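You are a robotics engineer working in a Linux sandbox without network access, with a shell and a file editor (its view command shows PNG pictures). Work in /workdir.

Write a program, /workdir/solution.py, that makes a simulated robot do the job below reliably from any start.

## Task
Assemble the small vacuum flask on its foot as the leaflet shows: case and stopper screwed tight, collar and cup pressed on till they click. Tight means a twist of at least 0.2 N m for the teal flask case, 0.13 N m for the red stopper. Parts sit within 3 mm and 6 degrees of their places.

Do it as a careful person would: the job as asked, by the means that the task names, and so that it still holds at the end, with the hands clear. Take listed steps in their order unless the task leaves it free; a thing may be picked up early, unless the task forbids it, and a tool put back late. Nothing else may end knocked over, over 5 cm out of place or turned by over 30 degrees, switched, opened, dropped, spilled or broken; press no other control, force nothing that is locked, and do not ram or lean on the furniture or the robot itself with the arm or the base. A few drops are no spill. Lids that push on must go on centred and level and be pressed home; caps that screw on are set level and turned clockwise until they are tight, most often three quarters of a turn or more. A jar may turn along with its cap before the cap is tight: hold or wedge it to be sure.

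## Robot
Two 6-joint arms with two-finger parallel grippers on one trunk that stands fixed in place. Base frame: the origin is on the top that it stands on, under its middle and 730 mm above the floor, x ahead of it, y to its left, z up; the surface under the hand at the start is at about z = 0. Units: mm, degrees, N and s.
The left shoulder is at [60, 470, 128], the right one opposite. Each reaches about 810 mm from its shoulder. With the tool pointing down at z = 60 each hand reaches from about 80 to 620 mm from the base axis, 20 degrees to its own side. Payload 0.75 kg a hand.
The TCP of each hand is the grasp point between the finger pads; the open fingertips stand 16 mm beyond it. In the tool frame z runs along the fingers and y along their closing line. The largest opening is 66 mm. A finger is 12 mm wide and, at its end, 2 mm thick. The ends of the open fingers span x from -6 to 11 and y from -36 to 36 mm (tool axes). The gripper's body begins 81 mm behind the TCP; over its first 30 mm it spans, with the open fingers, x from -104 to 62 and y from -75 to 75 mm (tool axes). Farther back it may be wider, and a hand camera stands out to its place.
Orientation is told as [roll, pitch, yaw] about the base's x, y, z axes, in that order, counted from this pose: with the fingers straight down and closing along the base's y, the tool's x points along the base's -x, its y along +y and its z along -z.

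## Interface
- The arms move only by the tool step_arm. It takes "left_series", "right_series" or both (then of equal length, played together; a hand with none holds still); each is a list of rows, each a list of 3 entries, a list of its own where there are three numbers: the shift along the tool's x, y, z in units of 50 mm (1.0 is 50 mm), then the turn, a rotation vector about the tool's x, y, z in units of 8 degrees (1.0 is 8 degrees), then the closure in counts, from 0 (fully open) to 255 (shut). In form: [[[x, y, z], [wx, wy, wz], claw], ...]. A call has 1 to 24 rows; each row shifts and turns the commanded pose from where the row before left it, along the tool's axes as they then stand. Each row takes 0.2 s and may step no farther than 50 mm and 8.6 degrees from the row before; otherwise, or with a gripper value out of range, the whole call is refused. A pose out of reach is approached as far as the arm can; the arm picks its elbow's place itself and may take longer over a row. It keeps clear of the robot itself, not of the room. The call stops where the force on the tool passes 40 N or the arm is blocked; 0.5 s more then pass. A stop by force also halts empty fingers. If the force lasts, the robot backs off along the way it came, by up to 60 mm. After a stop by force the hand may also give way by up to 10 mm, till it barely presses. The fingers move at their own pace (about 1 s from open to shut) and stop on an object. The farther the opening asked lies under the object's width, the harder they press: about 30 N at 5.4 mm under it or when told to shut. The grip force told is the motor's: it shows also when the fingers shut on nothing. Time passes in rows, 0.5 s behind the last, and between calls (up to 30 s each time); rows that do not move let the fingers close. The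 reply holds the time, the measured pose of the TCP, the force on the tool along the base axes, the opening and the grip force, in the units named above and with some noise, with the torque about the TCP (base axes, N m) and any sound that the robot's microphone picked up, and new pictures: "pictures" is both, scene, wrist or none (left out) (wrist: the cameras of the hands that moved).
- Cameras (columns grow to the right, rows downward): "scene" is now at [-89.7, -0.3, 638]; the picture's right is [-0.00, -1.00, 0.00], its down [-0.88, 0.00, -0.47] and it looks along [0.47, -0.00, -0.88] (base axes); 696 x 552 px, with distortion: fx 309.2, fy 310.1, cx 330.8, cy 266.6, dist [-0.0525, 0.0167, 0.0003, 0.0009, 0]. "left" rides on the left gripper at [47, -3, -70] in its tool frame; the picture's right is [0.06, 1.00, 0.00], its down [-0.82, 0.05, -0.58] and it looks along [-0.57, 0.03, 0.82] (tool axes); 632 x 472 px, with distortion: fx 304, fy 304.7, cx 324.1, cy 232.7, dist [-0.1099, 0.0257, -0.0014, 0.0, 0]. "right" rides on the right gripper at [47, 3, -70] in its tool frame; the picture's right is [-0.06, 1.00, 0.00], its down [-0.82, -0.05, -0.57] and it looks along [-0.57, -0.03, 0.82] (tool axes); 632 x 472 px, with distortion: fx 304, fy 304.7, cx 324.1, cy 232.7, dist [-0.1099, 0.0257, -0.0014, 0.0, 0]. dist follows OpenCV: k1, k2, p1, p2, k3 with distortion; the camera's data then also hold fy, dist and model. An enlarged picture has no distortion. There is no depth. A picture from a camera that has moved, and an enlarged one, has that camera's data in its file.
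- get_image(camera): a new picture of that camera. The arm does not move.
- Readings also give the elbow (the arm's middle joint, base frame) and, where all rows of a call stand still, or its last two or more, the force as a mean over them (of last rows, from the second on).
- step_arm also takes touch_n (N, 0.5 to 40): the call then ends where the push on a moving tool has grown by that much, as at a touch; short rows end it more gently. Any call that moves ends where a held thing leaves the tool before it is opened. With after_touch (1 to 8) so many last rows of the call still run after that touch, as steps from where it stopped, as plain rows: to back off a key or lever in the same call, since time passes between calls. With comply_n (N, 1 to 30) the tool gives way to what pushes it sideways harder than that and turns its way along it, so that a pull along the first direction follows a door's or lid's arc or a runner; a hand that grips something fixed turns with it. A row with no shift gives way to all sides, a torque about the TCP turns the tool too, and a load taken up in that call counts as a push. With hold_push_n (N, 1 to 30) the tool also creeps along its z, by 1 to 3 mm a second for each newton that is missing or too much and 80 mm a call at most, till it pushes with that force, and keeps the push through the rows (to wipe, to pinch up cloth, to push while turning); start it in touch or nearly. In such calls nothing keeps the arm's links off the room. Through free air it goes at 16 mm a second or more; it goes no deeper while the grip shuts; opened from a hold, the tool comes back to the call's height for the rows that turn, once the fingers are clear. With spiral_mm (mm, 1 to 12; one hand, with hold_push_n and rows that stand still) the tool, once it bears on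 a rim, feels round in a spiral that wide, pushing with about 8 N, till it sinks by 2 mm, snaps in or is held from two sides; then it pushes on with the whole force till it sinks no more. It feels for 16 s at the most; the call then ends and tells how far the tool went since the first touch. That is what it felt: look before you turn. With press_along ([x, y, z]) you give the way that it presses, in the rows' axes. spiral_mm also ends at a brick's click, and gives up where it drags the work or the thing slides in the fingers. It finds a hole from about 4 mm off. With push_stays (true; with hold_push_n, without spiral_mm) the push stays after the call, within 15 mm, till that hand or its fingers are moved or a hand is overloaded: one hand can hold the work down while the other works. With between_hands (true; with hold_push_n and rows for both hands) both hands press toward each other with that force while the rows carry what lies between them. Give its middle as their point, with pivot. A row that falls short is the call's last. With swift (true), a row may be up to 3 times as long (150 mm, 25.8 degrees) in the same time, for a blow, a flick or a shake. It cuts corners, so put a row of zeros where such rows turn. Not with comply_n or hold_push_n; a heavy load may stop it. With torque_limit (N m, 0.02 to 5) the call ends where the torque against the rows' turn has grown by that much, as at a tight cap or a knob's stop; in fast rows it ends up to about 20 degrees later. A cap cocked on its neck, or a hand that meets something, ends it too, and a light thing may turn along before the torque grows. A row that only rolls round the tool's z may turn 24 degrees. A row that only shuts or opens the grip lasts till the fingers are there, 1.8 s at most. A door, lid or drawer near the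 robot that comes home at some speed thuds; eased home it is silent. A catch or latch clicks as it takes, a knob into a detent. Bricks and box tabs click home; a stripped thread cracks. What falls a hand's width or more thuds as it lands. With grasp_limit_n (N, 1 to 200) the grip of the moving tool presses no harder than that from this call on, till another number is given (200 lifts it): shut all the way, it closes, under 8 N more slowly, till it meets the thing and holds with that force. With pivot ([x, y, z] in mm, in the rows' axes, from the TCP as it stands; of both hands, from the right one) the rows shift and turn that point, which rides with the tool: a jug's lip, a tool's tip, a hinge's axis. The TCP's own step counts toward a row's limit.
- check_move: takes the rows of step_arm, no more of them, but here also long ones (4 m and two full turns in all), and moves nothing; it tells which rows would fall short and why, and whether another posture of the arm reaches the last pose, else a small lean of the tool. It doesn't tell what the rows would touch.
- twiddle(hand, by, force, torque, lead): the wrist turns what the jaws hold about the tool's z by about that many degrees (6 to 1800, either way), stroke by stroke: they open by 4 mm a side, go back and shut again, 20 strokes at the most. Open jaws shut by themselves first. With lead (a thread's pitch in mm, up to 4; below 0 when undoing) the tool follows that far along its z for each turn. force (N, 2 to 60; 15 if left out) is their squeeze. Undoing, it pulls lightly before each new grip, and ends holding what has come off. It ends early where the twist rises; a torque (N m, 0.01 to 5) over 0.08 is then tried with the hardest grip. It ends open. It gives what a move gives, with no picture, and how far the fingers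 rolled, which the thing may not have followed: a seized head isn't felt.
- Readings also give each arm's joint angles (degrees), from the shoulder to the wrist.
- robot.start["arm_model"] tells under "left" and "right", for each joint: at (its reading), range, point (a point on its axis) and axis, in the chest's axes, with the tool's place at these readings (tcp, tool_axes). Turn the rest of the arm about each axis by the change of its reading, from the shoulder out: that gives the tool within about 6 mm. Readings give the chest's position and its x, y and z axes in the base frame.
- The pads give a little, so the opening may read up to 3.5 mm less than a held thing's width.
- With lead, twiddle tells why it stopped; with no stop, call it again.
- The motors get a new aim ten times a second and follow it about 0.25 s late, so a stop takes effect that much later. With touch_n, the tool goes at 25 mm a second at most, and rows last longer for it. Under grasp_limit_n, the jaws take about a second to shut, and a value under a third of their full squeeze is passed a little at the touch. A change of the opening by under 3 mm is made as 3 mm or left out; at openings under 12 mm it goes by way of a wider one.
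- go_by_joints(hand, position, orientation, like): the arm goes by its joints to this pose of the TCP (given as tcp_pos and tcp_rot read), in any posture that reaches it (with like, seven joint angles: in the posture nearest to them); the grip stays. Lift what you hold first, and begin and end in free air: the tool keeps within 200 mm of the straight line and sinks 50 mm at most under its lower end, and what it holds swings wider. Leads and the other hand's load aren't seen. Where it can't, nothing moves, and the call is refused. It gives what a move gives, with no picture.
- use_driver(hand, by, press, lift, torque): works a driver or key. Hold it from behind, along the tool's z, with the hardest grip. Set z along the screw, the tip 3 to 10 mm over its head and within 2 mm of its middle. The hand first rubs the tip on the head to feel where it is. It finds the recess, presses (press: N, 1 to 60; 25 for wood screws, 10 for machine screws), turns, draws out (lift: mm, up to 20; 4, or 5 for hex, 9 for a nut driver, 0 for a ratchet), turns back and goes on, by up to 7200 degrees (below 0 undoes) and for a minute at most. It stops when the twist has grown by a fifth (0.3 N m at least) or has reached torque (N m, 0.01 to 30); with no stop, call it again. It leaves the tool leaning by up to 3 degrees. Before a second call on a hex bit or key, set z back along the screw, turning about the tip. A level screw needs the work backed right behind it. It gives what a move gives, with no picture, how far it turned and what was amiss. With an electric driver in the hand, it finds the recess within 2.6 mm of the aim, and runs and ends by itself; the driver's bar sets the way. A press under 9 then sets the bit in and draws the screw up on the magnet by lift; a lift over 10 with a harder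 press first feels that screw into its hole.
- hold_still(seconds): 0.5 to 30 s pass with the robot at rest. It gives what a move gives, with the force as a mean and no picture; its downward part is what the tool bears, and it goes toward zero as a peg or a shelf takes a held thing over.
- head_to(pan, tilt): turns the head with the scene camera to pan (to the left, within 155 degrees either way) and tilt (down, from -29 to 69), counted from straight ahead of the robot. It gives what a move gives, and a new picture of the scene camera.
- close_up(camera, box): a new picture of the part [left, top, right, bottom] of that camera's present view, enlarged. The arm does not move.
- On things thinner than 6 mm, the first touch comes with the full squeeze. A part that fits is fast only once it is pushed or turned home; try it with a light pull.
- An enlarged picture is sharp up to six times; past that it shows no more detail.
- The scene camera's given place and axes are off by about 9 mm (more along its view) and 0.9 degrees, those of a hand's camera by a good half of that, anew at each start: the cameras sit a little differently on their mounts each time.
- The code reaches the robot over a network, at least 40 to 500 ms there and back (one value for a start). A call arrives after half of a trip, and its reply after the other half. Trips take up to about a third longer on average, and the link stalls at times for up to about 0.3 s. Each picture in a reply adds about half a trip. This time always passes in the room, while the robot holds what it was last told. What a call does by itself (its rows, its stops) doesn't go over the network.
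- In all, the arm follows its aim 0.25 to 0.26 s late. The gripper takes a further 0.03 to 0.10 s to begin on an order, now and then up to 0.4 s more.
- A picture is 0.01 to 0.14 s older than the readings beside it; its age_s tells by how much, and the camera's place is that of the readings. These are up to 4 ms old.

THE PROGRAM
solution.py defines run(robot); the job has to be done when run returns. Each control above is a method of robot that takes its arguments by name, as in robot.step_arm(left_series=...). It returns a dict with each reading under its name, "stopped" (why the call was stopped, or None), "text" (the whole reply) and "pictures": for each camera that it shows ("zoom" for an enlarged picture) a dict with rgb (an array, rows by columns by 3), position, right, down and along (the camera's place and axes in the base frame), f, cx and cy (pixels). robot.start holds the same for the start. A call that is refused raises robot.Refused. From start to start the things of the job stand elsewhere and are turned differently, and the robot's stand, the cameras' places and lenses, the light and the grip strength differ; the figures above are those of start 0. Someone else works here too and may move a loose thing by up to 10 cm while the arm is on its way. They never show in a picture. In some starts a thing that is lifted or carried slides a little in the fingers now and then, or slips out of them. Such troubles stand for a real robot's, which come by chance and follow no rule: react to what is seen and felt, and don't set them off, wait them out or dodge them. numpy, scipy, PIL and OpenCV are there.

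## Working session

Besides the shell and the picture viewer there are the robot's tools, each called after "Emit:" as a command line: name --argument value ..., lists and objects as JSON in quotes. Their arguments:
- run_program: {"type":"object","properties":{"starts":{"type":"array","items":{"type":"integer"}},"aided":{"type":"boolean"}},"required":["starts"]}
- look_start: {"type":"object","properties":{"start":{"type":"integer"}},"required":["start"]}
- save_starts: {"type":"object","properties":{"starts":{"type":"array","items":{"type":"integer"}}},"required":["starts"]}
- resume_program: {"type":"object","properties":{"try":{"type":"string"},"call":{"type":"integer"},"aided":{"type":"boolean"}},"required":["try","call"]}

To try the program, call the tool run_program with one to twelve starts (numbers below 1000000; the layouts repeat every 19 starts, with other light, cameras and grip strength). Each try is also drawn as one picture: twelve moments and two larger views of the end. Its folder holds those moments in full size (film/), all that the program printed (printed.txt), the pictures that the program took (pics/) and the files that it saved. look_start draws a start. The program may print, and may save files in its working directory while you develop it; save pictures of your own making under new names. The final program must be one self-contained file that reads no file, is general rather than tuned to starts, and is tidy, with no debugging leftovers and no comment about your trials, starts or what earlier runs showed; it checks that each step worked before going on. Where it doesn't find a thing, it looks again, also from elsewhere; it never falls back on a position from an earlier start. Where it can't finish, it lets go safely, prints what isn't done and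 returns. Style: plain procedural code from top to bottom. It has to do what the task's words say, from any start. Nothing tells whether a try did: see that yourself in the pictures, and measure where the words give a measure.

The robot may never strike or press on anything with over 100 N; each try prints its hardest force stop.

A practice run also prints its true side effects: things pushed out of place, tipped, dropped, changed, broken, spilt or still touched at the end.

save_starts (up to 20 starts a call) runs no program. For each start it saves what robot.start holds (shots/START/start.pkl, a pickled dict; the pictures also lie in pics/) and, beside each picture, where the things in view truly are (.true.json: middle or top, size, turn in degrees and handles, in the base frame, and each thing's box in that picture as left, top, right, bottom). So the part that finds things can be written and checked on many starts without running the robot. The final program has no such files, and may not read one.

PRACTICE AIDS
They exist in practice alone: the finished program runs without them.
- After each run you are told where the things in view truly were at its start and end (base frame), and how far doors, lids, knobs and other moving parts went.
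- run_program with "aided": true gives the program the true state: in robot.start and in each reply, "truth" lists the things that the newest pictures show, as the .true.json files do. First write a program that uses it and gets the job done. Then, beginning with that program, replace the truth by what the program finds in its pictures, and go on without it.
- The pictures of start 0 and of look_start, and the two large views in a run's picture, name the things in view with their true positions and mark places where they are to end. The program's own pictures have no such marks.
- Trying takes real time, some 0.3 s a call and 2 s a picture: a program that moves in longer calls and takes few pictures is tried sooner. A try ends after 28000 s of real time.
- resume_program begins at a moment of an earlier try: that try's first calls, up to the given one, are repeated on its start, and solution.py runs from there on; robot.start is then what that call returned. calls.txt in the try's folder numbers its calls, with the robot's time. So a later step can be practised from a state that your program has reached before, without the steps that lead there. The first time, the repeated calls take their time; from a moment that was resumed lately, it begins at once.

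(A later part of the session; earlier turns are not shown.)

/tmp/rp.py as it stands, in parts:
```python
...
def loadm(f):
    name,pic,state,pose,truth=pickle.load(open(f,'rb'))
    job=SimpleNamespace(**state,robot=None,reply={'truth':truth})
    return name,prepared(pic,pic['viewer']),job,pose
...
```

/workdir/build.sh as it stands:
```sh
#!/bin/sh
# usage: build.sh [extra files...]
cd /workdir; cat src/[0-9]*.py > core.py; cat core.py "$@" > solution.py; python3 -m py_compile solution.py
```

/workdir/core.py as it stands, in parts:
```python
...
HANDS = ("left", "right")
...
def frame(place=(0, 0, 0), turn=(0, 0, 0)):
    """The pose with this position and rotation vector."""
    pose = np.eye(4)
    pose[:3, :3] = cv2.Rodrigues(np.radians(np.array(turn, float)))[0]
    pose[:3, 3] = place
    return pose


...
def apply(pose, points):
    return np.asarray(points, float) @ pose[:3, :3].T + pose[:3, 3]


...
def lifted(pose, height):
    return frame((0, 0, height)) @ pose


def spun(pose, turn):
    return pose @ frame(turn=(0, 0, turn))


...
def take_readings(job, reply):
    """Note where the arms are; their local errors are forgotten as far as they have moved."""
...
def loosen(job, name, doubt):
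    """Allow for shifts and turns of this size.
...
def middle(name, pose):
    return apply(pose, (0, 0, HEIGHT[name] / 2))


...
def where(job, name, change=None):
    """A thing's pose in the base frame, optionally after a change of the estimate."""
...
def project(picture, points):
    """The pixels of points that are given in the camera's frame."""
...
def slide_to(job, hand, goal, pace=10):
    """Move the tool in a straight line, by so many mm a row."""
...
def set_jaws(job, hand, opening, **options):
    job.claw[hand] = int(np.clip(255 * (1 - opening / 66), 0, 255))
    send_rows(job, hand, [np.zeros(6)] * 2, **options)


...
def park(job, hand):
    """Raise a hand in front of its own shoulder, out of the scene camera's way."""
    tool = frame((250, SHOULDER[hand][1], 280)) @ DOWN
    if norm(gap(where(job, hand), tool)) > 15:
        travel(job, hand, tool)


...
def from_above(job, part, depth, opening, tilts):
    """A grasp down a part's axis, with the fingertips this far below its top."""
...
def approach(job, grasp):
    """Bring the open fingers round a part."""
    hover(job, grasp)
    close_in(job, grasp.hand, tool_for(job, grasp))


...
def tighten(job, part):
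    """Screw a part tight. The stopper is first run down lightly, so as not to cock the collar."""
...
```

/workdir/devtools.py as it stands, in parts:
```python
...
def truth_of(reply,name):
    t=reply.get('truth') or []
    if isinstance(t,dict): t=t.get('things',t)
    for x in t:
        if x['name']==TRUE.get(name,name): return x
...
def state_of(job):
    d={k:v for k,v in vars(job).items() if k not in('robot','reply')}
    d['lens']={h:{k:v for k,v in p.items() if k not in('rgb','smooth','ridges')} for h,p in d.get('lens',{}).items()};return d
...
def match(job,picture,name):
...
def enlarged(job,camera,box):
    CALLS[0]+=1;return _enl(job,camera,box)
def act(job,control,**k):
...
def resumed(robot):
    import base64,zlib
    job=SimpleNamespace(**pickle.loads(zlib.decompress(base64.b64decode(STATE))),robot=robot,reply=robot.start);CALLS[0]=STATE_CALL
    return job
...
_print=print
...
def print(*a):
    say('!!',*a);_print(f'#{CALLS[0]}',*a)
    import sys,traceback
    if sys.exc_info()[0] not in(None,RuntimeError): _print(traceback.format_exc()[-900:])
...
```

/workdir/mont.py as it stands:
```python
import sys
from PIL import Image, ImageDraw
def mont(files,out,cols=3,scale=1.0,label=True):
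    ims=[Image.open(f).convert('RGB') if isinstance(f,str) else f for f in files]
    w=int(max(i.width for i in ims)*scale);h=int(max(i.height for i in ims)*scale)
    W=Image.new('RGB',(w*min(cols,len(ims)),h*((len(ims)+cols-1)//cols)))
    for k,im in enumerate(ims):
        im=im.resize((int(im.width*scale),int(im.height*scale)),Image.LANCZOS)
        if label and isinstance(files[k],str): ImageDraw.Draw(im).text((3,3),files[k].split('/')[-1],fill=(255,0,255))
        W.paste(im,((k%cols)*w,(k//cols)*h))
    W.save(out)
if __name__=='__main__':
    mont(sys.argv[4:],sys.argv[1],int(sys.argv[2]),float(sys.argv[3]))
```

```bash
cd /workdir; cat src/30_outline.py src/40_find.py
```

```text
# ---------------------------------------------------------------- outlines

# The edges of an open finger that its camera sees, with y counted from the pad.
FINGER_EDGES = np.array([[(8.5, 0, 16), (-1, -0.1, 15.8)], [(-1, -0.1, 15.8), (-11.7, 2.9, -12.6)],
                         [(8.3, 1.9, 17.2), (10.2, 7.85, 5.8)]])


def behind_round(section, points, eye):
    """Which points a solid of revolution hides from the eye, all in the solid's frame."""
    a = np.array(section, float)
    b = np.roll(a, -1, 0)
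    px, py, pz = points.T[:, :, None]
    dx, dy, dz = (eye - points).T[:, :, None]
    flat = a[:, 1] == b[:, 1]
    with np.errstate(all="ignore"):
        t = (a[flat, 1] - pz) / dz
        r = np.hypot(px + t * dx, py + t * dy)
        hidden = ((t > 0) & (t < 1) & ((r - a[flat, 0]) * (r - b[flat, 0]) < 0)).any(1)
        a, b = a[~flat], b[~flat]
        taper = (b[:, 0] - a[:, 0]) / (b[:, 1] - a[:, 1])
        r = a[:, 0] + taper * (pz - a[:, 1])
        square, linear = dx * dx + dy * dy - (taper * dz) ** 2, px * dx + py * dy - r * taper * dz
        root = np.sqrt(linear ** 2 - square * (px * px + py * py - r * r))
        for t in ((-linear - root) / square, (-linear + root) / square):
            z = pz + t * dz
            hidden |= ((t > 0) & (t < 1) & ((z - a[:, 1]) * (z - b[:, 1]) < 0)).any(1)
    return hidden


def behind_boxes(boxes, points, eye):
    """Which points these boxes hide from the eye."""
    t = (boxes - points[:, None, None]) / (eye - points + 1e-9)[:, None, None]
    enter, leave = t.min(2).max(2), t.max(2).min(2)
    return ((enter < leave) & (leave > 0) & (enter < 1)).any(1)


def round_edges(section, eye, spacing):
    """Points and tangents of the rims and silhouettes of a solid of revolution."""
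    a = np.array(section, float)
    run = np.roll(a, -1, 0) - a
    normal = run[:, ::-1] * [1, -1] / norm(run, axis=1)[:, None]
    far, facing = np.hypot(eye[0], eye[1]), np.arctan2(eye[1], eye[0])
    rows = []
    for i, (r, z) in enumerate(a):
        if r > 0:
            turn = np.linspace(0, 2 * np.pi, int(2 * np.pi * r / spacing) + 4, endpoint=False)
            below, above = [n[0] * (far * np.cos(turn - facing) - r) + n[1] * (eye[2] - z) > 0
                            for n in (normal[i - 1], normal[i])]
            sharp = normal[i - 1] @ normal[i] < 0.75
            out = normal[i - 1] + normal[i]
            rows += [(t, r, 0, z, 0, 1, 0, out[0], 0, out[1])
                     for t in turn[(below != above) | (below & sharp)]]
        if normal[i, 0] > 0.05:
            reach = r - normal[i, 1] * (eye[2] - z) / normal[i, 0]
            if abs(reach) < far:
                count = max(1, int(norm(run[i]) / spacing))
                rows += [(facing + side * np.arccos(reach / far), r + u * run[i, 0], 0,
                          z + u * run[i, 1], run[i, 0], 0, run[i, 1], normal[i, 0], 0, normal[i, 1])
                         for side in (-1, 1) for u in (np.arange(count) + 0.5) / count]
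    rows = np.array(rows)
    turn = Rotation.from_rotvec(rows[:, :1] * [0, 0, 1])
    points, tangents, outward = (turn.apply(rows[:, k:k + 3]) for k in (1, 4, 7))
    seen = ~behind_round(section, points + 0.15 * outward, eye)
    return points[seen], tangents[seen] / norm(tangents[seen], axis=1)[:, None]


def straight_edges(lines, spacing):
    points, tangents = [], []
    for start, end in lines:
        count = int(norm(end - start) / spacing)
        points += [start + (end - start) * (k + 1) / (count + 1) for k in range(count)]
        tangents += [(end - start) / norm(end - start)] * count
    return np.array(points), np.array(tangents)


def foot_edges(eye):
    """The level edges of the plate, its clamps and the foot's eight flats, and the boss."""
    corners = np.pi / 8 + np.pi / 4 * np.arange(8)
    flats = 35.72 * np.c_[np.cos(corners), np.sin(corners)]
    loops = [np.c_[flats, np.full(8, z)] for z in (5, 17.3)]
    loops += [np.array([(x0, y0, z), (x1, y0, z), (x1, y1, z), (x0, y1, z)])
              for (x0, y0, low), (x1, y1, high) in PLATE for z in (low, high)]
    points, tangents = straight_edges(
        [line for loop in loops for line in zip(loop, np.roll(loop, -1, 0))], 3)
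    sight = (eye - points) / norm(eye - points, axis=1)[:, None]
    seen = ~behind_boxes(PLATE, points + 0.1 * sight, eye)
    seen &= ~behind_round(PROFILE["foot"], points + 0.8 * sight, eye)
    rims, along = round_edges(PROFILE["foot"], eye, 3)
    boss = rims[:, 2] > 26
    return np.r_[points[seen], rims[boss]], np.r_[tangents[seen], along[boss]]


def visible_edges(job, viewer, name, poses=None):
    """The edges of a thing, in its frame, that nothing known hides from a camera."""
    poses = poses or {other: where(job, other) for other in (*HANDS, *job.pose)}
    eye = (inv(poses[name]) @ poses[viewer])[:3, 3]
    if name in HANDS:
        finger = FINGER_EDGES + [0, job.opening[name] / 2, 0]
        return straight_edges(np.r_[finger, finger * [1, -1, 1]], 0.7)
    if name == "foot":
        points, tangents = foot_edges(eye)
    else:
        points, tangents = round_edges(PROFILE[name], eye, 2.5 if name in LONG else 1.5)
    seen = np.ones(len(points), bool)
    for other in poses:
        into = inv(poses[other])
        there, origin = apply(into @ poses[name], points), (into @ poses[viewer])[:3, 3]
        if other in HANDS:
            boxes = hand_boxes(job.opening[other])
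            seen &= ~behind_boxes(boxes[:8] if viewer.startswith(other) else boxes, there, origin)
        elif other in PROFILE and other != name:
            there += 0.3 * (origin - there) / norm(eye)
            seen &= ~behind_round(PROFILE[other], there, origin)
    return points[seen], tangents[seen]


# ---------------------------------------------------------------- matching outlines to pictures

# The share of an outline that has to meet edges; what mirrors, glares or is dark shows fewer.
LEAST_SHARE = {"liner": 0.35, "seal": 0.43, "stopper": 0.38, "cup": 0.45}


def prepared(picture, viewer):
    """A picture with what the matching needs: even noise, and edge directions."""
    smooth = cv2.GaussianBlur(16 * np.sqrt(picture["rgb"].astype(np.float32) + 8), (0, 0), 1)
    across, down = (cv2.Sobel(smooth, cv2.CV_32F, *order) / 8 for order in ((1, 0), (0, 1)))
    doubled = np.dstack([(across ** 2 - down ** 2).sum(2), (2 * across * down).sum(2)])
    power = norm(doubled, axis=2)
    grain = max(0.5, np.sqrt(np.median(power)))
    ridges = cv2.GaussianBlur(doubled / (power + 12 * grain ** 2)[..., None], (0, 0), 1.5)
    return dict(picture, viewer=viewer, size=np.array(power.shape[::-1]), smooth=smooth,
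                ridges=ridges, grain=grain)


def project(picture, points):
    """The pixels of points that are given in the camera's frame."""
    depth = np.maximum(points[..., 2], 1e-3)
    x, y = points[..., 0] / depth, points[..., 1] / depth
    k1, k2, p1, p2 = picture.get("dist", np.zeros(4))[:4]
    r2 = np.minimum(x * x + y * y, 3)
    swell = 1 + k1 * r2 + k2 * r2 * r2
    x, y = (x * swell + 2 * p1 * x * y + p2 * (r2 + 2 * x * x),
            y * swell + 2 * p2 * x * y + p1 * (r2 + 2 * y * y))
    return np.stack([picture["cx"] + picture["f"] * x,
                     picture["cy"] + picture.get("fy", picture["f"]) * y], -1)


def in_picture(picture, pose, points, margin=5):
    local = apply(pose, points)
    pixels = project(picture, local)
    inside = (pixels > margin) & (pixels < picture["size"] - margin)
    return inside.all(-1) & (local[..., 2] > 0.5 * norm(local, axis=-1))


def drawn(picture, pose, points, tangents):
    """Pixels and normals of an outline, and how the pixels follow a step of its pose."""
    pixels = project(picture, apply(pose, points))
    by_shift = np.stack([project(picture, apply(pose, points + 0.01 * axis)) - pixels
                         for axis in np.eye(3)], -1) / 0.01
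    along = (by_shift @ tangents[..., None])[..., 0]
    normals = along[:, ::-1] * [1, -1] / (norm(along, axis=1)[:, None] + 1e-9)
    by_turn = np.radians(np.cross(points[:, None], by_shift))
    return pixels, normals, np.concatenate([by_shift, by_turn], -1)


def nearest_edges(picture, pixels, normals, reach):
    """How far along each normal the likeliest edge lies, and whether there is one."""
    steps = np.arange(-reach - 2, reach + 3)
    section = 0
    for beside in (-2, 0, 2):
        at = (pixels + beside * normals[:, ::-1] * [1, -1])[:, None]
        at = (at + steps[:, None] * normals[:, None]).astype(np.float32)
        section = section + cv2.remap(picture["smooth"], at, None, cv2.INTER_LINEAR,
                                      borderMode=cv2.BORDER_REPLICATE) / 3
    rise = norm(section[:, 2:] - section[:, :-2], axis=2) / 2 / picture["grain"]
    inner, steps = rise[:, 1:-1], steps[2:-2]
    peak = (inner >= rise[:, :-2]) & (inner > rise[:, 2:]) & (inner > 1.8)
    worth = peak * np.log1p(inner) * np.exp(-(steps / reach) ** 2)
    best, row = worth.argmax(1), np.arange(len(pixels))
    left, top, right = rise[row, best], rise[row, best + 1], rise[row, best + 2]
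    fine = np.clip(0.5 * (left - right) / (left - 2 * top + right - 1e-9), -0.5, 0.5)
    return steps[best] + fine, worth[row, best] > 0


def rough_step(picture, pose, points, tangents, cover):
    """Search the whole range of likely poses for the one whose outline meets most edges."""
    pixels, normals, slope = drawn(picture, pose, points, tangents)
    size, axes = np.linalg.eigh(cover)
    root = axes * np.sqrt(size)
    slide = slope.mean(0) @ root
    warp = (normals[:, None] @ (slope @ root - slide))[:, 0]
    _, spread, ways = np.linalg.svd(warp / np.sqrt(len(points)), full_matrices=False)
    counts = [min(7, int(s * 1.2 + 0.5)) for s in spread[:2]]
    grids = [np.arange(-n, n + 1) * 2.5 / s for n, s in zip(counts, spread)]
    drift = slide @ slide.T + np.eye(2)
    reach = int(min(110, 3.5 * np.sqrt(drift.diagonal().max())))
    shifts = np.mgrid[-reach:reach + 1, -reach:reach + 1][::-1].transpose(1, 2, 0)
    unlikely = (shifts @ inv(drift) * shifts).sum(-1)
    first, second = np.pad(picture["ridges"].transpose(2, 0, 1), [(0, 0)] + [(reach, reach)] * 2)
    every = slice(None, None, max(1, len(points) // 120))
    best = -np.inf, pixels
    for amounts in product(*grids):
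        trial = nudged(pose, root @ (amounts @ ways[:2]))
        moved, normals, _ = drawn(picture, trial, points, tangents)
        moved += pixels.mean(0) - moved.mean(0)
        corners = np.clip(moved[every].round(), 0, picture["size"] - 1)
        score = np.zeros(unlikely.shape, np.float32)
        for (u, v), (a, b) in zip(corners.astype(int), normals[every].tolist()):
            window = slice(v, v + 2 * reach + 1), slice(u, u + 2 * reach + 1)
            score += (a * a - b * b) * first[window] + 2 * a * b * second[window]
        score = score / len(corners) - 0.004 * (unlikely + np.dot(amounts, amounts))
        if score.max() > best[0]:
            best = score.max(), moved + shifts.reshape(-1, 2)[score.argmax()]
    step = np.zeros(6)
    for _ in range(3):
        pixels, _, slope = drawn(picture, nudged(pose, step), points, tangents)
        slope = slope.reshape(-1, 6)
        wanted = slope.T @ ((best[1] - pixels).ravel() + slope @ step)
        step = np.linalg.solve(slope.T @ slope + 4 * len(points) * inv(cover) / 10, wanted)
    return step


def match(job, picture, name):
    """Fit a thing's outline to a picture. Gives the share of it that met edges, among others."""
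    viewer = picture["viewer"]
    pose, slope = relation(job, viewer, name)
    sight = inv(pose)[:3, 3]
    shape_doubt = np.diag([0.1, 0.1, 0.1, 0.05, 0.05, 0.05]) ** 2
    size_doubt = 0.7 if name in SOFT and job.parent[name] in HANDS else 0.1
    shape_doubt[:3, :3] += np.outer(sight, sight) * (size_doubt / RADIUS.get(name, 20)) ** 2
    before = slope @ job.cover @ slope.T + shape_doubt
    fit = SimpleNamespace(slope=slope, shape_doubt=shape_doubt, step=np.zeros(6),
                          share=0.0, count=0, surprise=0.0, pose=where(job, name))
    poses = {other: where(job, other) for other in (*HANDS, *job.pose)}
    for reach in (None, 4, 3, 3, 2, 2):
        if reach in (None, 4):
            poses[name] = poses[viewer] @ nudged(pose, fit.step)
            points, tangents = visible_edges(job, viewer, name, poses)
            inside = in_picture(picture, nudged(pose, fit.step), points)
            points, tangents = points[inside], tangents[inside]
            if len(points) < 20:
                return fit
        if reach is None:
            fit.step = rough_step(picture, pose, points, tangents, before)
            continue
        pixels, normals, by_step = drawn(picture, nudged(pose, fit.step), points, tangents)
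        rows = (normals[:, None] @ by_step)[:, 0]
        offset, found = nearest_edges(picture, pixels, normals, reach)
        offset += rows @ fit.step
        for _ in range(4):
            miss = offset - rows @ fit.step
            weight = found / (1 + (miss / (0.25 * reach)) ** 2) * 100 / len(points)
            fit.weight, fit.pull = rows.T @ (rows * weight[:, None]), rows.T @ (weight * offset)
            fit.step = np.linalg.solve(fit.weight + inv(before), fit.pull)
    fit.share, fit.count = np.mean(found & (abs(miss) < 1)), len(points)
    fit.surprise = np.sqrt(fit.step @ inv(before) @ fit.step)
    fit.pose = poses[viewer] @ nudged(pose, fit.step)
    return fit


def measure(job, picture, name):
    """Match a thing and, where the match is good and believable, take it into the estimate."""
    fit = match(job, picture, name)
    good = fit.share >= LEAST_SHARE.get(name, 0.5) and fit.surprise < 6
    if good:
        absorb(job, fit)
    return good


def likely_slides(job, picture, part):
    """The few poses, slid and swung between the pads, in which a held part meets most edges."""
    viewer, size = picture["viewer"], picture["size"]
    view, ridges = inv(job.pose[viewer]), cv2.GaussianBlur(picture["ridges"], (0, 0), 1.5)
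    shifts = np.mgrid[-12:12:33j, 0:1, -12:12:33j].reshape(3, -1).T

    def best_shift(swing, skew):
        sideways = np.cross(job.pose[part][:3, 2], (0, 1, 0))
        pose = frame(PAD / 2, (0, swing, 0)) @ frame(turn=skew * sideways)
        pose = pose @ frame(-PAD / 2) @ job.pose[part]
        poses = {job.parent[part]: np.eye(4), viewer: job.pose[viewer], part: pose}
        points, tangents = visible_edges(job, viewer, part, poses)
        every = slice(None, None, max(1, len(points) // 100))
        a, b = drawn(picture, view @ pose, points[every], tangents[every])[1].T
        pixels = project(picture, apply(view, apply(pose, points[every]) + shifts[:, None]))
        u, v = np.clip(pixels.round(), 0, size - 1).astype(int).transpose(2, 0, 1)
        score = (ridges[v, u] * np.c_[a * a - b * b, 2 * a * b]).sum(2).mean(1)
        return score.max(), frame(shifts[score.argmax()]) @ pose

    swings, chosen = range(-76, 77, 2) if part in LONG else range(-39, 40, 3), []
    for swing in sorted(swings, key=lambda swing: -best_shift(swing, 0)[0]):
        if len(chosen) < 3 and all(abs(swing - other) > 3 for other in chosen):
            chosen.append(swing)
    return [max((best_shift(swing, skew) for skew in np.arange(-6, 7, 1.5)),
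                key=lambda entry: entry[0])[1] for swing in chosen]


def track(job, picture, name, doubt, guesses=()):
    """Measure a thing that may have shifted, if a shift explains the picture clearly better."""
    unmoved = match(job, picture, name)
    best = 4, job
    for guess in (job.pose[name], *guesses):
        trial = imagined(job)
        trial.pose[name] = guess
        loosen(trial, name, doubt)
        fit = match(trial, picture, name)
        gain = (fit.share - max(unmoved.share, 0.3)) * fit.count
        if gain > best[0] + 8:
            best = gain, trial
    found = measure(best[1], picture, name)
    if found:
        vars(job).update(vars(best[1]))
    return found


# ---------------------------------------------------------------- finding things on the table

# Colours as ranges of log(red / green), log(blue / green) and log(green), less the table's.
COLOUR = {
    "case": [(-2, -0.25), (-1, 1), (-1, 2)],
    "foot": [(-2, -0.25), (-1, 1), (-1, 2)],
    "stand": [(-0.25, -0.05), (-0.2, 0.16), (-1.5, 1)],
    "cup": [(-0.27, -0.04), (-0.3, 0.35), (-0.7, 2)],
    "liner": [(-2, -0.06), (-1, 1), (-2, 2)],
    "collar": [(-0.27, -0.04), (-0.3, 0.3), (-0.3, 2)],
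    "seal": [(-0.27, -0.05), (0.07, 0.4), (-0.2, 2)],
    "cushion": [(-0.3, -0.06), (0.05, 0.4), (-3, -0.05)],
    "ring": [(0.15, 3), (-3, -0.15), (-2, 2)],
    "stopper": [(0.2, 3), (-0.15, 1), (-2, 2)],
}
WORK_AREA = np.array([(-70, -560), (560, 560)])

# The leaflet's sloping face, from the middle of its lower edge.
LEAFLET = np.array([(0, -210, 0), (0, 210, 0), (96, 210, 265), (96, -210, 265)])


def table_grid(spacing):
    (x0, y0), (x1, y1) = WORK_AREA
    return np.mgrid[x0:x1:spacing, y0:y1:spacing, 0:1].reshape(3, -1).T.astype(float)


def sample(job, picture, values, points):
    """A map's values where these points of the room lie in the picture, 0.4 outside it."""
    local = apply(inv(where(job, picture["viewer"])), points)
    pixels = project(picture, local).reshape(-1, 2).round().astype(int)
    kept = np.clip(pixels, 0, np.array(values.shape[1::-1]) - 1)
    found = values[kept[:, 1], kept[:, 0]].astype(np.float32)
    found[(kept != pixels).any(1)] = 0.4
    return found.reshape(points.shape[:-1] + values.shape[2:])


def tints(job, picture):
    """Each pixel's colour relative to the table's."""
    red, green, blue = np.log(cv2.GaussianBlur(picture["rgb"], (0, 0), 1) + np.float32(6)).T
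    tint = np.array([red - green, blue - green, green]).T
    spots = table_grid(15)
    spots = spots[in_picture(picture, inv(where(job, picture["viewer"])), spots)]
    table = sample(job, picture, tint, spots)
    return tint - np.median(table[table[:, 0] >= np.median(table[:, 0])], axis=0)


@lru_cache(maxsize=None)
def solid_points(name):
    """Points spread through a round thing's material."""
    section = np.array(PROFILE[name], np.float32)
    step = max(2, HEIGHT[name] / 16)
    inside = [(r, z) for r in np.arange(1, RADIUS[name] * (0.8 if name == "liner" else 1), 1.5)
              for z in np.arange(step / 2, HEIGHT[name], step)
              if cv2.pointPolygonTest(section, (r, z), False) > 0]
    r, z = np.array(inside)[np.linspace(0, len(inside) - 1, 90).astype(int)].T
    turn = 2.4 * np.arange(len(r))
    return np.c_[r * np.cos(turn), r * np.sin(turn), z]


@lru_cache(maxsize=None)
def hull_points(name):
    turn = np.linspace(0, 2 * np.pi, 16, endpoint=False)
    return np.array([(r * np.cos(t), r * np.sin(t), z) for r, z in PROFILE[name] for t in turn])


def blot(job, picture, mask, points):
    """Mark the convex area that these points of the room cover in the picture."""
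    local = apply(inv(where(job, picture["viewer"])), points)
    local = local[local[:, 2] > 0.3 * norm(local, axis=1)]
    if len(local) > 2:
        cv2.fillConvexPoly(mask, cv2.convexHull(project(picture, local).astype(np.int32)), 1)


def find_leaflet(job, picture, tint):
    """The leaflet's lower edge is where the wood ends along a line of its length."""
    pale = tint[..., 0] < -0.08
    along = np.linspace(-205, 205, 21)
    inside = np.array([(x, y, 0) for x in (4, 12) for y in along])
    outside = np.array([(-5, y, 0) for y in along] + [(5, y, 0) for y in (-230, -220, 220, 230)])
    places = np.mgrid[330:640:3, -300:300:10, 0:1].reshape(3, -1).T
    best = 0.4, None
    for turn in np.arange(-12, 13, 1.5):
        pose = frame(turn=(0, 0, turn))
        within, around = (sample(job, picture, pale, places[:, None] + apply(pose, points)).mean(1)
                          for points in (inside, outside))
        if (within - around).max() > best[0]:
            best = (within - around).max(), frame(places[(within - around).argmax()]) @ pose
    return best[1]


def on_table(name, tilt):
    """The pose of a thing that touches the table over the origin, its axis tilted so far."""
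    if name == "foot":
        return np.eye(4)
    pose = frame(turn=(0, tilt, 0)) @ frame((0, 0, -HEIGHT[name] / 2))
    return lifted(pose, -apply(pose, hull_points(name))[:, 2].min())


def of_colour(tint, name):
    low, high = np.array(COLOUR[name]).T
    return ((tint > low) & (tint < high)).all(-1)


def likely_poses(job, picture, coloured, name, rest):
    """The few poses in which a thing best fills a patch of its colour."""
    inside = apply(rest, solid_points(name))
    hull = apply(rest, hull_points(name))
    ways = np.array([(np.cos(t), np.sin(t), 0) for t in np.arange(20) * np.pi / 10])
    high = hull[:, 2].max()
    outside = hull[(hull @ ways.T).argmax(0)] * [1, 1, 0] + ways * (high / 2 + 4) + [0, 0, high / 2]
    places = table_grid(4)
    near = inside[norm(inside[:, :2], axis=1).argsort()[:40:4]]
    places = places[sample(job, picture, coloured, places[:, None] + near).mean(1) > 0.45]
    scored = []
    for turn in [0] if abs(rest[2, 2]) > 0.99 else range(0, 360, 10):
        pose = frame(turn=(0, 0, turn))
        within, around = (sample(job, picture, coloured, places[:, None] + apply(pose, points))
                          for points in (inside, outside))
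        score = within.mean(1) - 0.5 * around.mean(1)
        scored += [(score[i], frame(places[i]) @ pose @ rest) for i in score.argsort()[-60:]]
    chosen = []
    for score, pose in sorted(scored, key=lambda entry: -entry[0]):
        if score > 0.4 and len(chosen) < 5 and not any(
                norm(middle(name, pose) - middle(name, other)) < 20
                and angle(pose[:3, 2], other[:3, 2]) < 25 for other in chosen):
            chosen.append(pose)
    return chosen


def overlap(picture, view, coloured, name, pose):
    """How well the patch that a thing would fill in this pose agrees with its colour, up to 1."""
    rings = apply(pose, hull_points(name)).reshape(-1, 16, 3)
    if name == "liner":
        # Its sides mirror the table, and only a strip along its top shows as grey.
        spokes = rings - rings.mean(1, keepdims=True)
        rings = rings - 0.3 * spokes + norm(spokes, axis=2, keepdims=True) * [0, 0, 0.36]
    pixels = project(picture, apply(view, rings))
    low = np.clip(pixels.min((0, 1)) - 12, 0, picture["size"] - 1).astype(int)
    high = np.clip(pixels.max((0, 1)) + 12, 1, picture["size"]).astype(int)
    window = coloured[low[1]:high[1], low[0]:high[0]]
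    patch = np.zeros(window.shape, np.uint8)
    corners = [np.roll(pixels - low, shift, (0, 1)) for shift in ((0, 0), (0, 1), (1, 1), (1, 0))]
    for facet in (8 * np.stack(corners, 2)).astype(np.int32).reshape(-1, 4, 2):
        cv2.fillConvexPoly(patch, facet, 1, shift=3)
    hits = patch[window == 1].sum()
    return hits / ((window == 1).sum() + patch[window == 0].sum() + 0.1 * (patch.sum() - hits) + 1)


def best_overlap(job, picture, coloured, name, pose):
    """Shift and turn a thing on the table till it covers its colour best."""
    view, about = inv(where(job, picture["viewer"])), frame(middle(name, pose))
    turning = 0 if abs(pose[2, 2]) > 0.99 else 150 / HEIGHT[name]

    def moved(step):
        return about @ frame((*step[:2], 0), (0, 0, step[2] * turning)) @ inv(about) @ pose

    best = minimize(lambda step: -overlap(picture, view, coloured, name, moved(step)), np.zeros(3),
                    method="Nelder-Mead",
                    options=dict(initial_simplex=5 * np.eye(4, 3, -1), xatol=0.7, fatol=0.02))
    return -best.fun, moved(best.x)


def find(job, picture, coloured, name, tilts):
    """Search a whole picture for a thing by colour and outline, and note where it is."""
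    best, last = (0, None), last_place(job, name)
    for tilt in tilts:
        for pose in likely_poses(job, picture, coloured, name, on_table(name, tilt)):
            score, pose = best_overlap(job, picture, coloured, name, pose)
            if last is not None:
                score -= max(0, norm((middle(name, pose) - last)[:2]) - 120) / 2000
            trial = imagined(job)
            shift, turn = (1.2, 1) if name == "liner" else (3, 1 if name == "foot" else 6)
            put(trial, name, None, pose, [shift, shift, 0.1, 0.1, 0.1, turn])
            fit = match(trial, picture, name)
            believable = fit.share > max(LEAST_SHARE.get(name, 0.55), 1.15 - score)
            score += fit.share * (0.3 if name == "liner" else 1)
            if name in job.upset and abs(pose[2, 2]) < 0.1:
                score += 0.08 * pose[:3, 2] @ job.upset[name]
            if believable and score > best[0]:
                loosen(trial, name, [100, 100, 0, 0, 0, 0])
                absorb(trial, fit)
                best = score, trial
    if best[1] is not None:
        vars(job).update(vars(best[1]))
    return best[1] is not None


def search(job, picture, names):
    """Find these things in a picture, the large ones first."""
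    tint = tints(job, picture)
    taken = np.zeros(tint.shape[:2], np.uint8)
    if job.leaflet is None:
        job.leaflet = find_leaflet(job, picture, tint)
    if job.leaflet is not None:
        blot(job, picture, taken, apply(job.leaflet, LEAFLET))
    for start, end, radius in TRUNK:
        blot(job, picture, taken, np.array([
            np.add(point, (radius * np.cos(t), radius * np.sin(t), 0))
            for point in (start, end) for t in range(19)]))
    for name in sorted(COLOUR, key=lambda name: name in names):
        if name in names:
            coloured = np.where(taken, np.float32(0.3), of_colour(tint, name))
            if name in job.upset or not find(job, picture, coloured, name, RESTS[name][:1]):
                find(job, picture, coloured, name, RESTS[name])
        if name in job.pose:
            shape = hull_points(name)
            if name == "foot":
                shape = np.r_[shape, box_corners(PLATE[0])]
                for box in NEXT_DOOR:
                    blot(job, picture, taken, apply(where(job, name), box_corners(box)))
            blot(job, picture, taken, apply(where(job, name), shape))
```

```bash
cd /workdir; cat mkstate.py /tmp/rp.py; sed -n 310,347p src/60_plan.py; ls runs/050_start63/pics | head -20;  grep -n "SEATED case\|> tighten\|> screw" runs/050_start63/dev.txt | head; sed -n '/SEATED case 8/,+14p' runs/050_start63/dev.txt | cut -c1-160 | head -18
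```

```text
import sys,pickle,base64,zlib,numpy as np
d=pickle.load(open(sys.argv[1],'rb'))
if isinstance(d,tuple): d=d[2]
if not d.get('lens'): d['lens']={h:dict(f=304,fy=304.7,cx=324,cy=233,dist=[-.11,.026,0,0,0],size=np.array([632,472])) for h in('left','right')}
open('/tmp/state.py','w').write(f"STATE={base64.b64encode(zlib.compress(pickle.dumps(d)))!r}\nSTATE_CALL={sys.argv[2]}\n")
import sys,glob,pickle; sys.path.insert(0,'/workdir')
import core
from core import *
from mont import mont
from PIL import Image
np.set_printoptions(precision=2,suppress=True,linewidth=200)
exec(open('/workdir/devtools.py').read().split('_match=match')[0])
def loadm(f):
    name,pic,state,pose,truth=pickle.load(open(f,'rb'))
    job=SimpleNamespace(**state,robot=None,reply={'truth':truth})
    return name,prepared(pic,pic['viewer']),job,pose
def crop(job,pic,name,fit,tag='',size=440):
    im=overlay(job,pic,name,fit,'');c=project(pic,apply(inv(where(job,pic['viewer']))@fit.pose,(0,0,HEIGHT.get(name,0)/2)))*2
    if not pic['viewer'].startswith('scene'): c=np.array(im.shape[1::-1])-c
    im=Image.fromarray(im).crop(tuple(np.r_[c-size/2,c+size/2].astype(int)))
    from PIL import ImageDraw;ImageDraw.Draw(im).text((3,3),tag,fill=(255,255,0));return im


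def way_to_table(job, part):
    """A grasp and a pose on the table that bring a part nearer to its seat.

    What lies upside down can't be righted in one go: it is first set on its edge.
    """
    pose, usual = where(job, part), RESTS[part][0]
    ways = ways_to_reach(job, part, shifting_grasps(part), rise(job, part, pose))
    require(ways, f"neither hand can take the {part} where it lies")
    for tilt in (usual, *(tilt for tilt in ON_EDGE if tilt < tilt_of(pose) - 30), tilt_of(pose)):
        rest = lifted(on_table(part, tilt), -1)
        fitting = [grasp for grasp in ways if clears_table(grasp, rest)][:20]
        for place in islice(spare_places(job, ways[0].hand, part, tilt), 40 if fitting else 0):
            grasp = best_way(job, part, fitting, place)
            trial = imagined(job)
            put(trial, part, None, place, np.zeros(6))
            if grasp and (tilt != usual or way_to_seat(trial, part)):
                return grasp, place
    raise RuntimeError(f"the {part} can't be brought to its seat from how it lies")


def from_above(job, part, depth, opening, tilts):
    """A grasp down a part's axis, with the fingertips this far below its top."""
    grasps = [new_grasp(part, (-PAD[0], 0, HEIGHT[part] - depth), tilt, 0, opening=opening, back=45,
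                        cost=abs(tilt) / max(tilts)) for tilt in tilts]
    ways = ways_to_reach(job, part, grasps, 0)
    require(ways, f"neither hand reaches the {part} from above")
    return ways[0]


def from_beside(job, hand, part, height):
    """A grasp that holds a part of the stack and leaves the room above it to the other hand."""
    grasps = [new_grasp(part, (0, 0, height), tilt, 8, opening=66, back=55,
                        cost=abs(tilt + 90) / 30) for tilt in (-100, -90, -80, -70)]
    ways = ways_to_reach(job, part, grasps, 0, [hand])
    require(ways, f"the {hand} hand does not reach the {part} from beside")
    return ways[0]
000_left.json
000_left.png
000_right.json
000_right.png
000_scene.json
000_scene.png
001_scene.json
001_scene.png
007_zoom.json
007_zoom.png
008_zoom.json
008_zoom.png
009_zoom.json
009_zoom.png
010_zoom.json
010_zoom.png
013_left.json
013_left.png
015_left.json
015_left.png
379:SEATED case 8 True [-0.  -0.1  8. ] 0.3 None
383:> tighten case
386:> screw 28 8
458:SEATED case 0 True [-0.  -0.4  0.6] 0.2 None
616:> tighten stopper
619:> screw 11 4 1.5
704:> screw 20 8
SEATED case 8 True [-0.  -0.1  8. ] 0.3 None
< inspect None cpu 1.5
< insert None cpu 15.8
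  #272 414.4s step_arm r {'right_series': 17} at [ 251.  -470.1  279. ] F [1.5, 0.2, 2.7] open 65.9 grip 0.0  
> tighten case
> from_above case 11 62
< from_above part=case tilt=0 opening=62 back=45 cost=0.7 hand=left turn=300 cpu 0.3
> screw 28 8
  #273 416.1s step_arm l {'left_series': 2} at [247.4 469.2 279.7] F [0.3, -0.8, 0.6] open 61.8 grip 0.1  
  #274 420.6s step_arm l {'left_series': 18} at [292.5  30.9 253.8] F [0.5, -0.8, 1.3] open 61.8 grip 0.1  
    087@275 left  case share 0.71 n 517 surprise 0.9 step [-0.2   0.15  0.38  0.16 -0.07  0.01] sd [2.24 2.24 0.8 ] 
  #276 423.0s step_arm l {'left_series': 3} at [293.1  29.6 228.3] F [2.6, -5.2, 1.9] open 61.8 grip 0.1  
    088@277 left  case share 0.70 n 510 surprise 0.9 step [ 0.11 -0.14  0.45  0.03 -0.02  0.  ] sd [0.48 0.46 0.66] 
  #278 429.1s step_arm l {'left_series': 22} at [292.3  29.9 228.9] F [0.2, -0.3, -1.6] open 61.8 grip 0.1  
    089@279 left  foot share 0.96 n 157 surprise 1.5 step [-0.22 -0.71 -1.16 -0.09  0.03 -0.02] sd [1.04 1.   0.49] 
```

```bash
cd /workdir; ls runs/050_start63/m08[4-7]*.pkl; python3 mkstate.py runs/050_start63/m086_case.pkl 272; cat > /tmp/probe5.py <<'E'
def run(robot):
    job=resumed(robot);take_readings(job,robot.start);job.aim={h:None for h in HANDS}
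    def show(tag):
        r=act(job,'head_to',pan=0,tilt=63)
        _print(tag,[(x['name'][-4:],x['centre'],x['yaw'],x['tilt']) for x in (truth_of(r,'case'),truth_of(r,'foot')) if x])
        lens=job.lens['scene']
        c=project(lens,apply(inv(where(job,'scene camera')),middle('case',where(job,'case'))))
        p=enlarged(job,'scene',np.r_[c-75,c+75])
        pickle.dump(('case',dict(p,viewer='scene camera'),state_of(job),where(job,'case'),r.get('truth')),open(f'h_{tag}.pkl','wb'))
    show('a')
    enlarged(job,'scene',[230,40,440,200])
    grasp=from_above(job,'case',11,62,(0,1.5,3));hand=grasp.hand
    for k,by in enumerate((25,40,60)):
        approach(job,grasp)
        set_jaws(job,hand,0,grasp_limit_n=28)
        slide_to(job,hand,spun(where(job,hand),-by))
        set_jaws(job,hand,62)
        slide_to(job,hand,lifted(where(job,hand),40))
        park(job,hand)
        show(f'b{k}')
    tighten(job,'case');park(job,hand);show('c')
E
./build.sh devtools.py /tmp/state.py /tmp/probe5.py
```

```text
runs/050_start63/m085_foot.pkl
runs/050_start63/m086_case.pkl
runs/050_start63/m087_case.pkl
```

Emit:
resume_program --try "050_start63" --call 272 --aided true

```text
start 63: the program crashed; ended at 456 s after 30 calls; force stops 0; side effects: fl case is still touched; picture: runs/051_start63/film.png
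truly, at the start (base frame, mm): black liner cushion middle [161.0, 31.0, 10.0], turned -119.0 degrees; silvered glass liner middle [383.0, 282.0, 24.0], turned -74.0 degrees; orange shoulder ring middle [449.0, 80.0, 7.0], turned 98.0 degrees; white mouth seal middle [209.0, 132.0, 6.0], turned -146.0 degrees; teal flask case middle [443.0, -162.0, 24.0], turned -166.0 degrees; cream pouring collar middle [129.0, 101.0, 11.0], turned -7.0 degrees; red stopper middle [192.0, -141.0, 15.0], turned 27.0 degrees; cream cup middle [212.0, -241.0, 29.0], turned -19.0 degrees; flask foot middle [300.0, 30.0, 16.0], turned -90.0 degrees; flask leaflet middle [624.0, 30.0, 133.0], turned -90.0 degrees
truly, at the end (base frame, mm): silvered glass liner middle [312.0, 25.0, 102.0], turned -31.0 degrees; white mouth seal middle [320.0, 22.0, 175.0], turned -105.0 degrees; teal flask case middle [317.0, 36.0, 116.0], turned -115.0 degrees; cream pouring collar middle [129.0, 101.0, 11.0], turned -7.0 degrees; red stopper middle [192.0, -141.0, 15.0], turned 27.0 degrees; cream cup middle [212.0, -241.0, 29.0], turned -19.0 degrees; flask foot middle [301.0, 30.0, 20.0], turned -89.0 degrees; flask leaflet middle [624.0, 30.0, 133.0], turned -90.0 degrees
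a [('case', [305.0, 40.0, 113.0], -119.0, 0)]
b0 [('case', [305.0, 41.0, 113.0], -114.0, 0)]
Traceback (most recent call last):
  File "solution.py", line 2158, in run
    slide_to(job,hand,spun(where(job,hand),-by))
    ~~~~~~~~^^^^^^^^^^^^^^^^^^^^^^^^^^^^^^^^^^^^
  File "solution.py", line 1034, in slide_to
    follow(job, hand, [reading_for(job, hand, nudged(start, whole * (k + 1) / count))
    ~~~~~~^^^^^^^^^^^^^^^^^^^^^^^^^^^^^^^^^^^^^^^^^^^^^^^^^^^^^^^^^^^^^^^^^^^^^^^^^^^
  File "solution.py", line 1026, in follow
    send_rows(job, hand, steps)
    ~~~~~~~~~^^^^^^^^^^^^^^^^^^
  File "solution.py", line 998, in send_rows
    require(feeling or not reply["stopped"], f"the {hand} arm was stopped: {reply['stopped']}")
    ~~~~~~~^^^^^^^^^^^^^^^^^^^^^^^^^^^^^^^^^^^^^^^^^^^^^^^^^^^^^^^^^^^^^^^^^^^^^^^^^^^^^^^^^^^^
  File "solution.py", line 938, in require
    raise RuntimeError(trouble)
RuntimeError: the left arm was stopped: stopped in row 7 (left hand): the held thing left the tool; the commanded pose is now the measured one
```

```bash
cd /workdir; cut -c1-220 runs/051_start63/dev.txt; ls runs/051_start63/pics; python3 mont.py /tmp/m.jpg 3 0.8 runs/051_start63/pics/*zoom.png
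```

```text
  #273 415.5s head_to r {'pan': 0, 'tilt': 63} at [ 250.3 -471.3  279. ] F [1.8, 0.2, 1.5] open 65.9 grip 0.1  
> from_above case 11 62
< from_above part=case tilt=0 opening=62 back=45 cost=0.7 hand=left turn=300 cpu 0.3
  #276 417.4s step_arm l {'left_series': 2} at [247.4 469.1 279.3] F [-0.3, -0.2, 1.0] open 61.8 grip 0.0  
  #277 418.2s go_by_joints l {} at [247.4 469.1 279.3] F [0.6, -0.4, 0.1] open 61.8 grip 0.0  
  #278 422.5s step_arm l {'left_series': 18} at [293.6  32.6 253.4] F [-3.6, 5.5, -1.2] open 61.8 grip 0.2  
    001@279 left  case share 0.72 n 521 surprise 0.4 step [-0.17  0.52  0.31  0.05 -0.2   0.01] sd [2.33 2.31 1.12] est-true [-12.14  -9.99   1.31] tilt 0.2/0
  #280 424.9s step_arm l {'left_series': 3} at [293.4  27.8 227.9] F [4.3, -5.4, 3.0] open 61.8 grip 0.1  
  #281 425.7s step_arm l {'left_series': 1} at [292.6  29.3 227.8] F [1.8, -3.7, 1.6] open 61.8 grip 0.1  
    002@282 left  case share 0.73 n 509 surprise 0.9 step [-0.11 -0.31  0.18 -0.03 -0.03 -0.01] sd [0.54 0.5  0.8 ] est-true [-12.29 -10.34   1.31] tilt 0.2/0
  #283 427.9s step_arm l {'left_series': 2} at [292.3  30.  211.8] F [2.8, -4.0, 2.0] open 61.8 grip 0.0  
  #284 428.6s step_arm l {'left_series': 1} at [292.1  29.6 208.1] F [2.5, -5.0, 2.3] open 61.8 grip 0.0  
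  #285 429.4s step_arm l {'left_series': 1} at [291.9  29.4 206.4] F [3.7, -6.1, 1.8] open 61.8 grip 0.0  
  #286 431.1s step_arm l {'left_series': 2, 'grasp_limit_n': 28} at [291.1  30.9 206.4] F [1.7, -3.4, 0.2] open 43.8 grip 24.9  
  #287 432.6s step_arm l {'left_series': 5} at [290.3  31.2 207. ] F [-1.2, 1.3, 0.2] open 43.2 grip 23.1  
  #288 433.8s step_arm l {'left_series': 2} at [290.8  30.7 207.3] F [1.4, -2.4, 1.5] open 62.1 grip 0.1  
  #289 435.5s step_arm l {'left_series': 5} at [290.6  30.7 248.8] F [-2.3, 6.3, -2.6] open 62.1 grip 0.0  
  #290 439.9s step_arm l {'left_series': 19} at [251.5 468.5 280.1] F [1.6, -0.1, 1.2] open 62.1 grip 0.1  
  #291 441.0s head_to r {'pan': 0, 'tilt': 63} at [ 247.8 -471.7  278.1] F [0.6, 0.2, 0.3] open 65.9 grip 0.1  
  #293 442.1s step_arm l {'left_series': 2} at [250.8 469.3 279.6] F [1.4, -0.4, 1.5] open 62.1 grip 0.0  
  #294 446.3s step_arm l {'left_series': 18} at [292.4  30.7 253.4] F [-3.1, 4.7, -3.3] open 62.1 grip 0.1  
    003@295 left  case share 0.75 n 516 surprise 0.3 step [ 0.19  0.2   0.02 -0.03  0.   -0.  ] sd [2.33 2.29 0.78] est-true [-12.04 -10.99   1.21] tilt 0.2/0
  #296 448.5s step_arm l {'left_series': 3} at [292.1  29.2 228.5] F [3.3, -6.3, 2.0] open 62.1 grip 0.1  
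    004@297 left  case share 0.72 n 509 surprise 0.5 step [-0.12 -0.04  0.06 -0.01 -0.02 -0.  ] sd [0.5  0.46 0.65] est-true [-12.2  -10.99   1.27] tilt 0.2/0
  #298 450.6s step_arm l {'left_series': 2} at [292.1  29.5 211.6] F [4.1, -6.4, 2.0] open 62.1 grip 0.0  
  #299 451.4s step_arm l {'left_series': 1} at [292.   29.9 208.8] F [2.8, -6.3, 2.4] open 62.1 grip 0.1  
  #300 452.2s step_arm l {'left_series': 1} at [292.4  29.3 207.9] F [2.9, -4.8, 2.5] open 62.1 grip 0.0  
  #301 453.8s step_arm l {'left_series': 2, 'grasp_limit_n': 28} at [291.8  29.7 206.3] F [1.7, -2.7, 0.9] open 43.4 grip 25.2  
  #302 456.1s step_arm l {'left_series': 7} at [290.6  30.4 208.4] F [-0.7, 1.3, -1.8] open 15.2 grip 0.0 stopped in row 7 (left hand): the held thing left the tool; the commanded pose is now the measured one stopped in 
312_scene.json
312_scene.png
313_zoom.json
313_zoom.png
314_zoom.json
314_zoom.png
318_left.json
318_left.png
321_left.json
321_left.png
331_scene.json
331_scene.png
332_zoom.json
332_zoom.png
335_left.json
335_left.png
337_left.json
337_left.png
```

View /tmp/m.jpg

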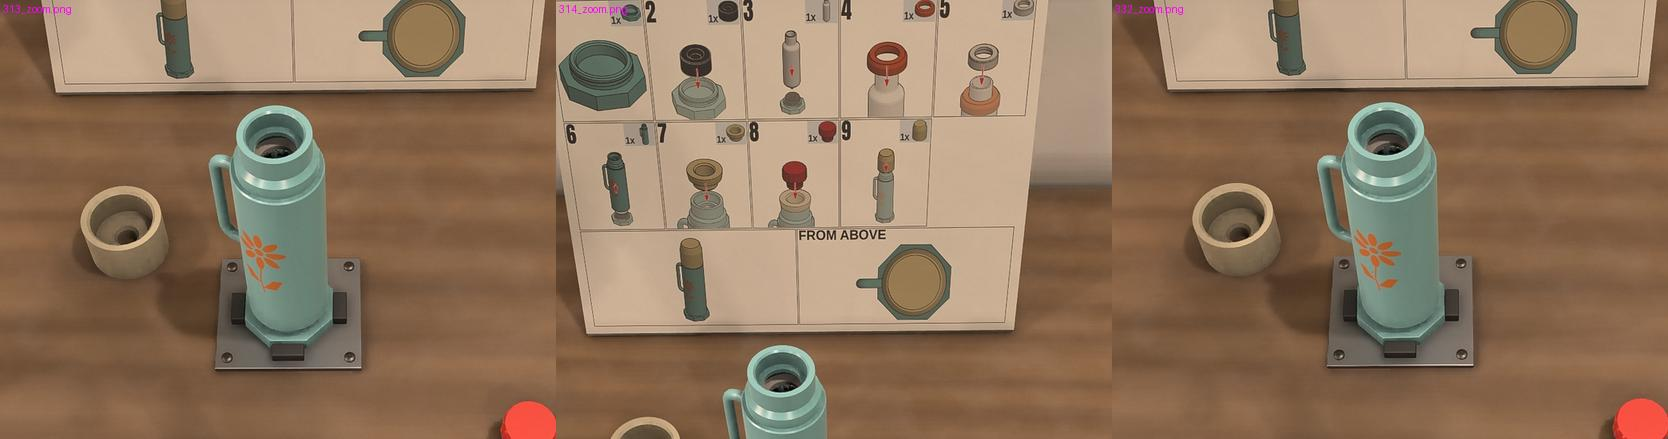

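```bash
cd /workdir; ./build.sh devtools.py; cat /tmp/t6.py | head -40; cat > /tmp/h1.py <<'E'
exec(open('/tmp/rp.py').read())
ims=[]
def handle(z0,z1,r):
    return np.array([(0,y,z) for z in(z0,z1) for y in np.arange(30,r,3)]+[(0,r,z) for z in np.arange(z0,z1+1,4)])
for f,yaw in(('runs/051_start63/h_a.pkl',-119),('runs/051_start63/h_b0.pkl',-114),('runs/048_start44/m002_case.pkl',None),('runs/048_start44/m008_case.pkl',None)):
    name,pic,job,pose=loadm(f)
    if yaw is None: continue
    loosen(job,'case',[2,2,2,1,1,0]);fit=match(job,pic,'case');print(fit.share,fit.step,pic['f'],pic['rgb'].shape)
    p=frame(fit.pose[:3,3])@frame(turn=(0,0,yaw+90))
    im=cv2.resize(pic['rgb'],None,fx=2,fy=2,interpolation=cv2.INTER_CUBIC)
    for u in project(pic,apply(inv(where(job,pic['viewer']))@p,handle(57,127,48))): cv2.circle(im,(int(u[0]*2+1),int(u[1]*2+1)),2,(255,0,0),-1)
    ims.append(im[200:800,400:950])
cv2.imwrite('/tmp/m.jpg',np.hstack(ims)[...,::-1])
E
python3 /tmp/h1.py
```

```text
import sys; sys.path.insert(0,'/tmp')
from sc import *
import time,core
_m=core.match;rec=[];_b=core.best_overlap;last=[0]
def b2(*a):
    r=_b(*a);last[0]=r[0];return r
def m2(job,pic,n):
    f=_m(job,pic,n);rec.append((n,f.share,middle(n,f.pose),f.pose[:3,2],last[0]));return f
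core.match=m2;core.best_overlap=b2
for s in range(19,38):
    job,pics,T=load(s);pic=prepared(mosaic(pics[1:],750),'scene camera');t=time.time();rec.clear()
    search(job,pic,list(COLOUR));T['stand']=frame((62,129,0))@T['foot']
    d={n:middle(n,where(job,n))-middle(n,T[n]) for n in job.pose if n in T};m=np.median(list(d.values()),0)
    bad={n:(np.round(d[n]-m),round(angle(where(job,n)[:3,2],T[n][:3,2]))) for n in d if norm(d[n]-m)>8 or angle(where(job,n)[:3,2],T[n][:3,2])>3}
    wrong={};right={}
    for n,sh,c,a,o in rec:
        D=wrong if norm(c-middle(n,T[n])-m)>15 or angle(a,T[n][:3,2])>10 else right
        D[n]=max(D.get(n,(0,0)),(round(float(o),2),round(float(sh),2)))
    print(s,[n for n in T if n not in d],bad,m[:2].round(),round(time.time()-t,1),'minov',min((v,k) for k,v in right.items()),{k:(right.get(k),v) for k,v in wrong.items() if k in LONG or v[1]>.5})
0.8681318681318682 [-0.73 -0.37  0.47 -0.07 -0.15 -0.  ] 1220.5 (549, 696, 3)
0.9010989010989011 [-0.33 -0.32  0.35 -0.09  0.04  0.  ] 1221.2 (549, 696, 3)
```

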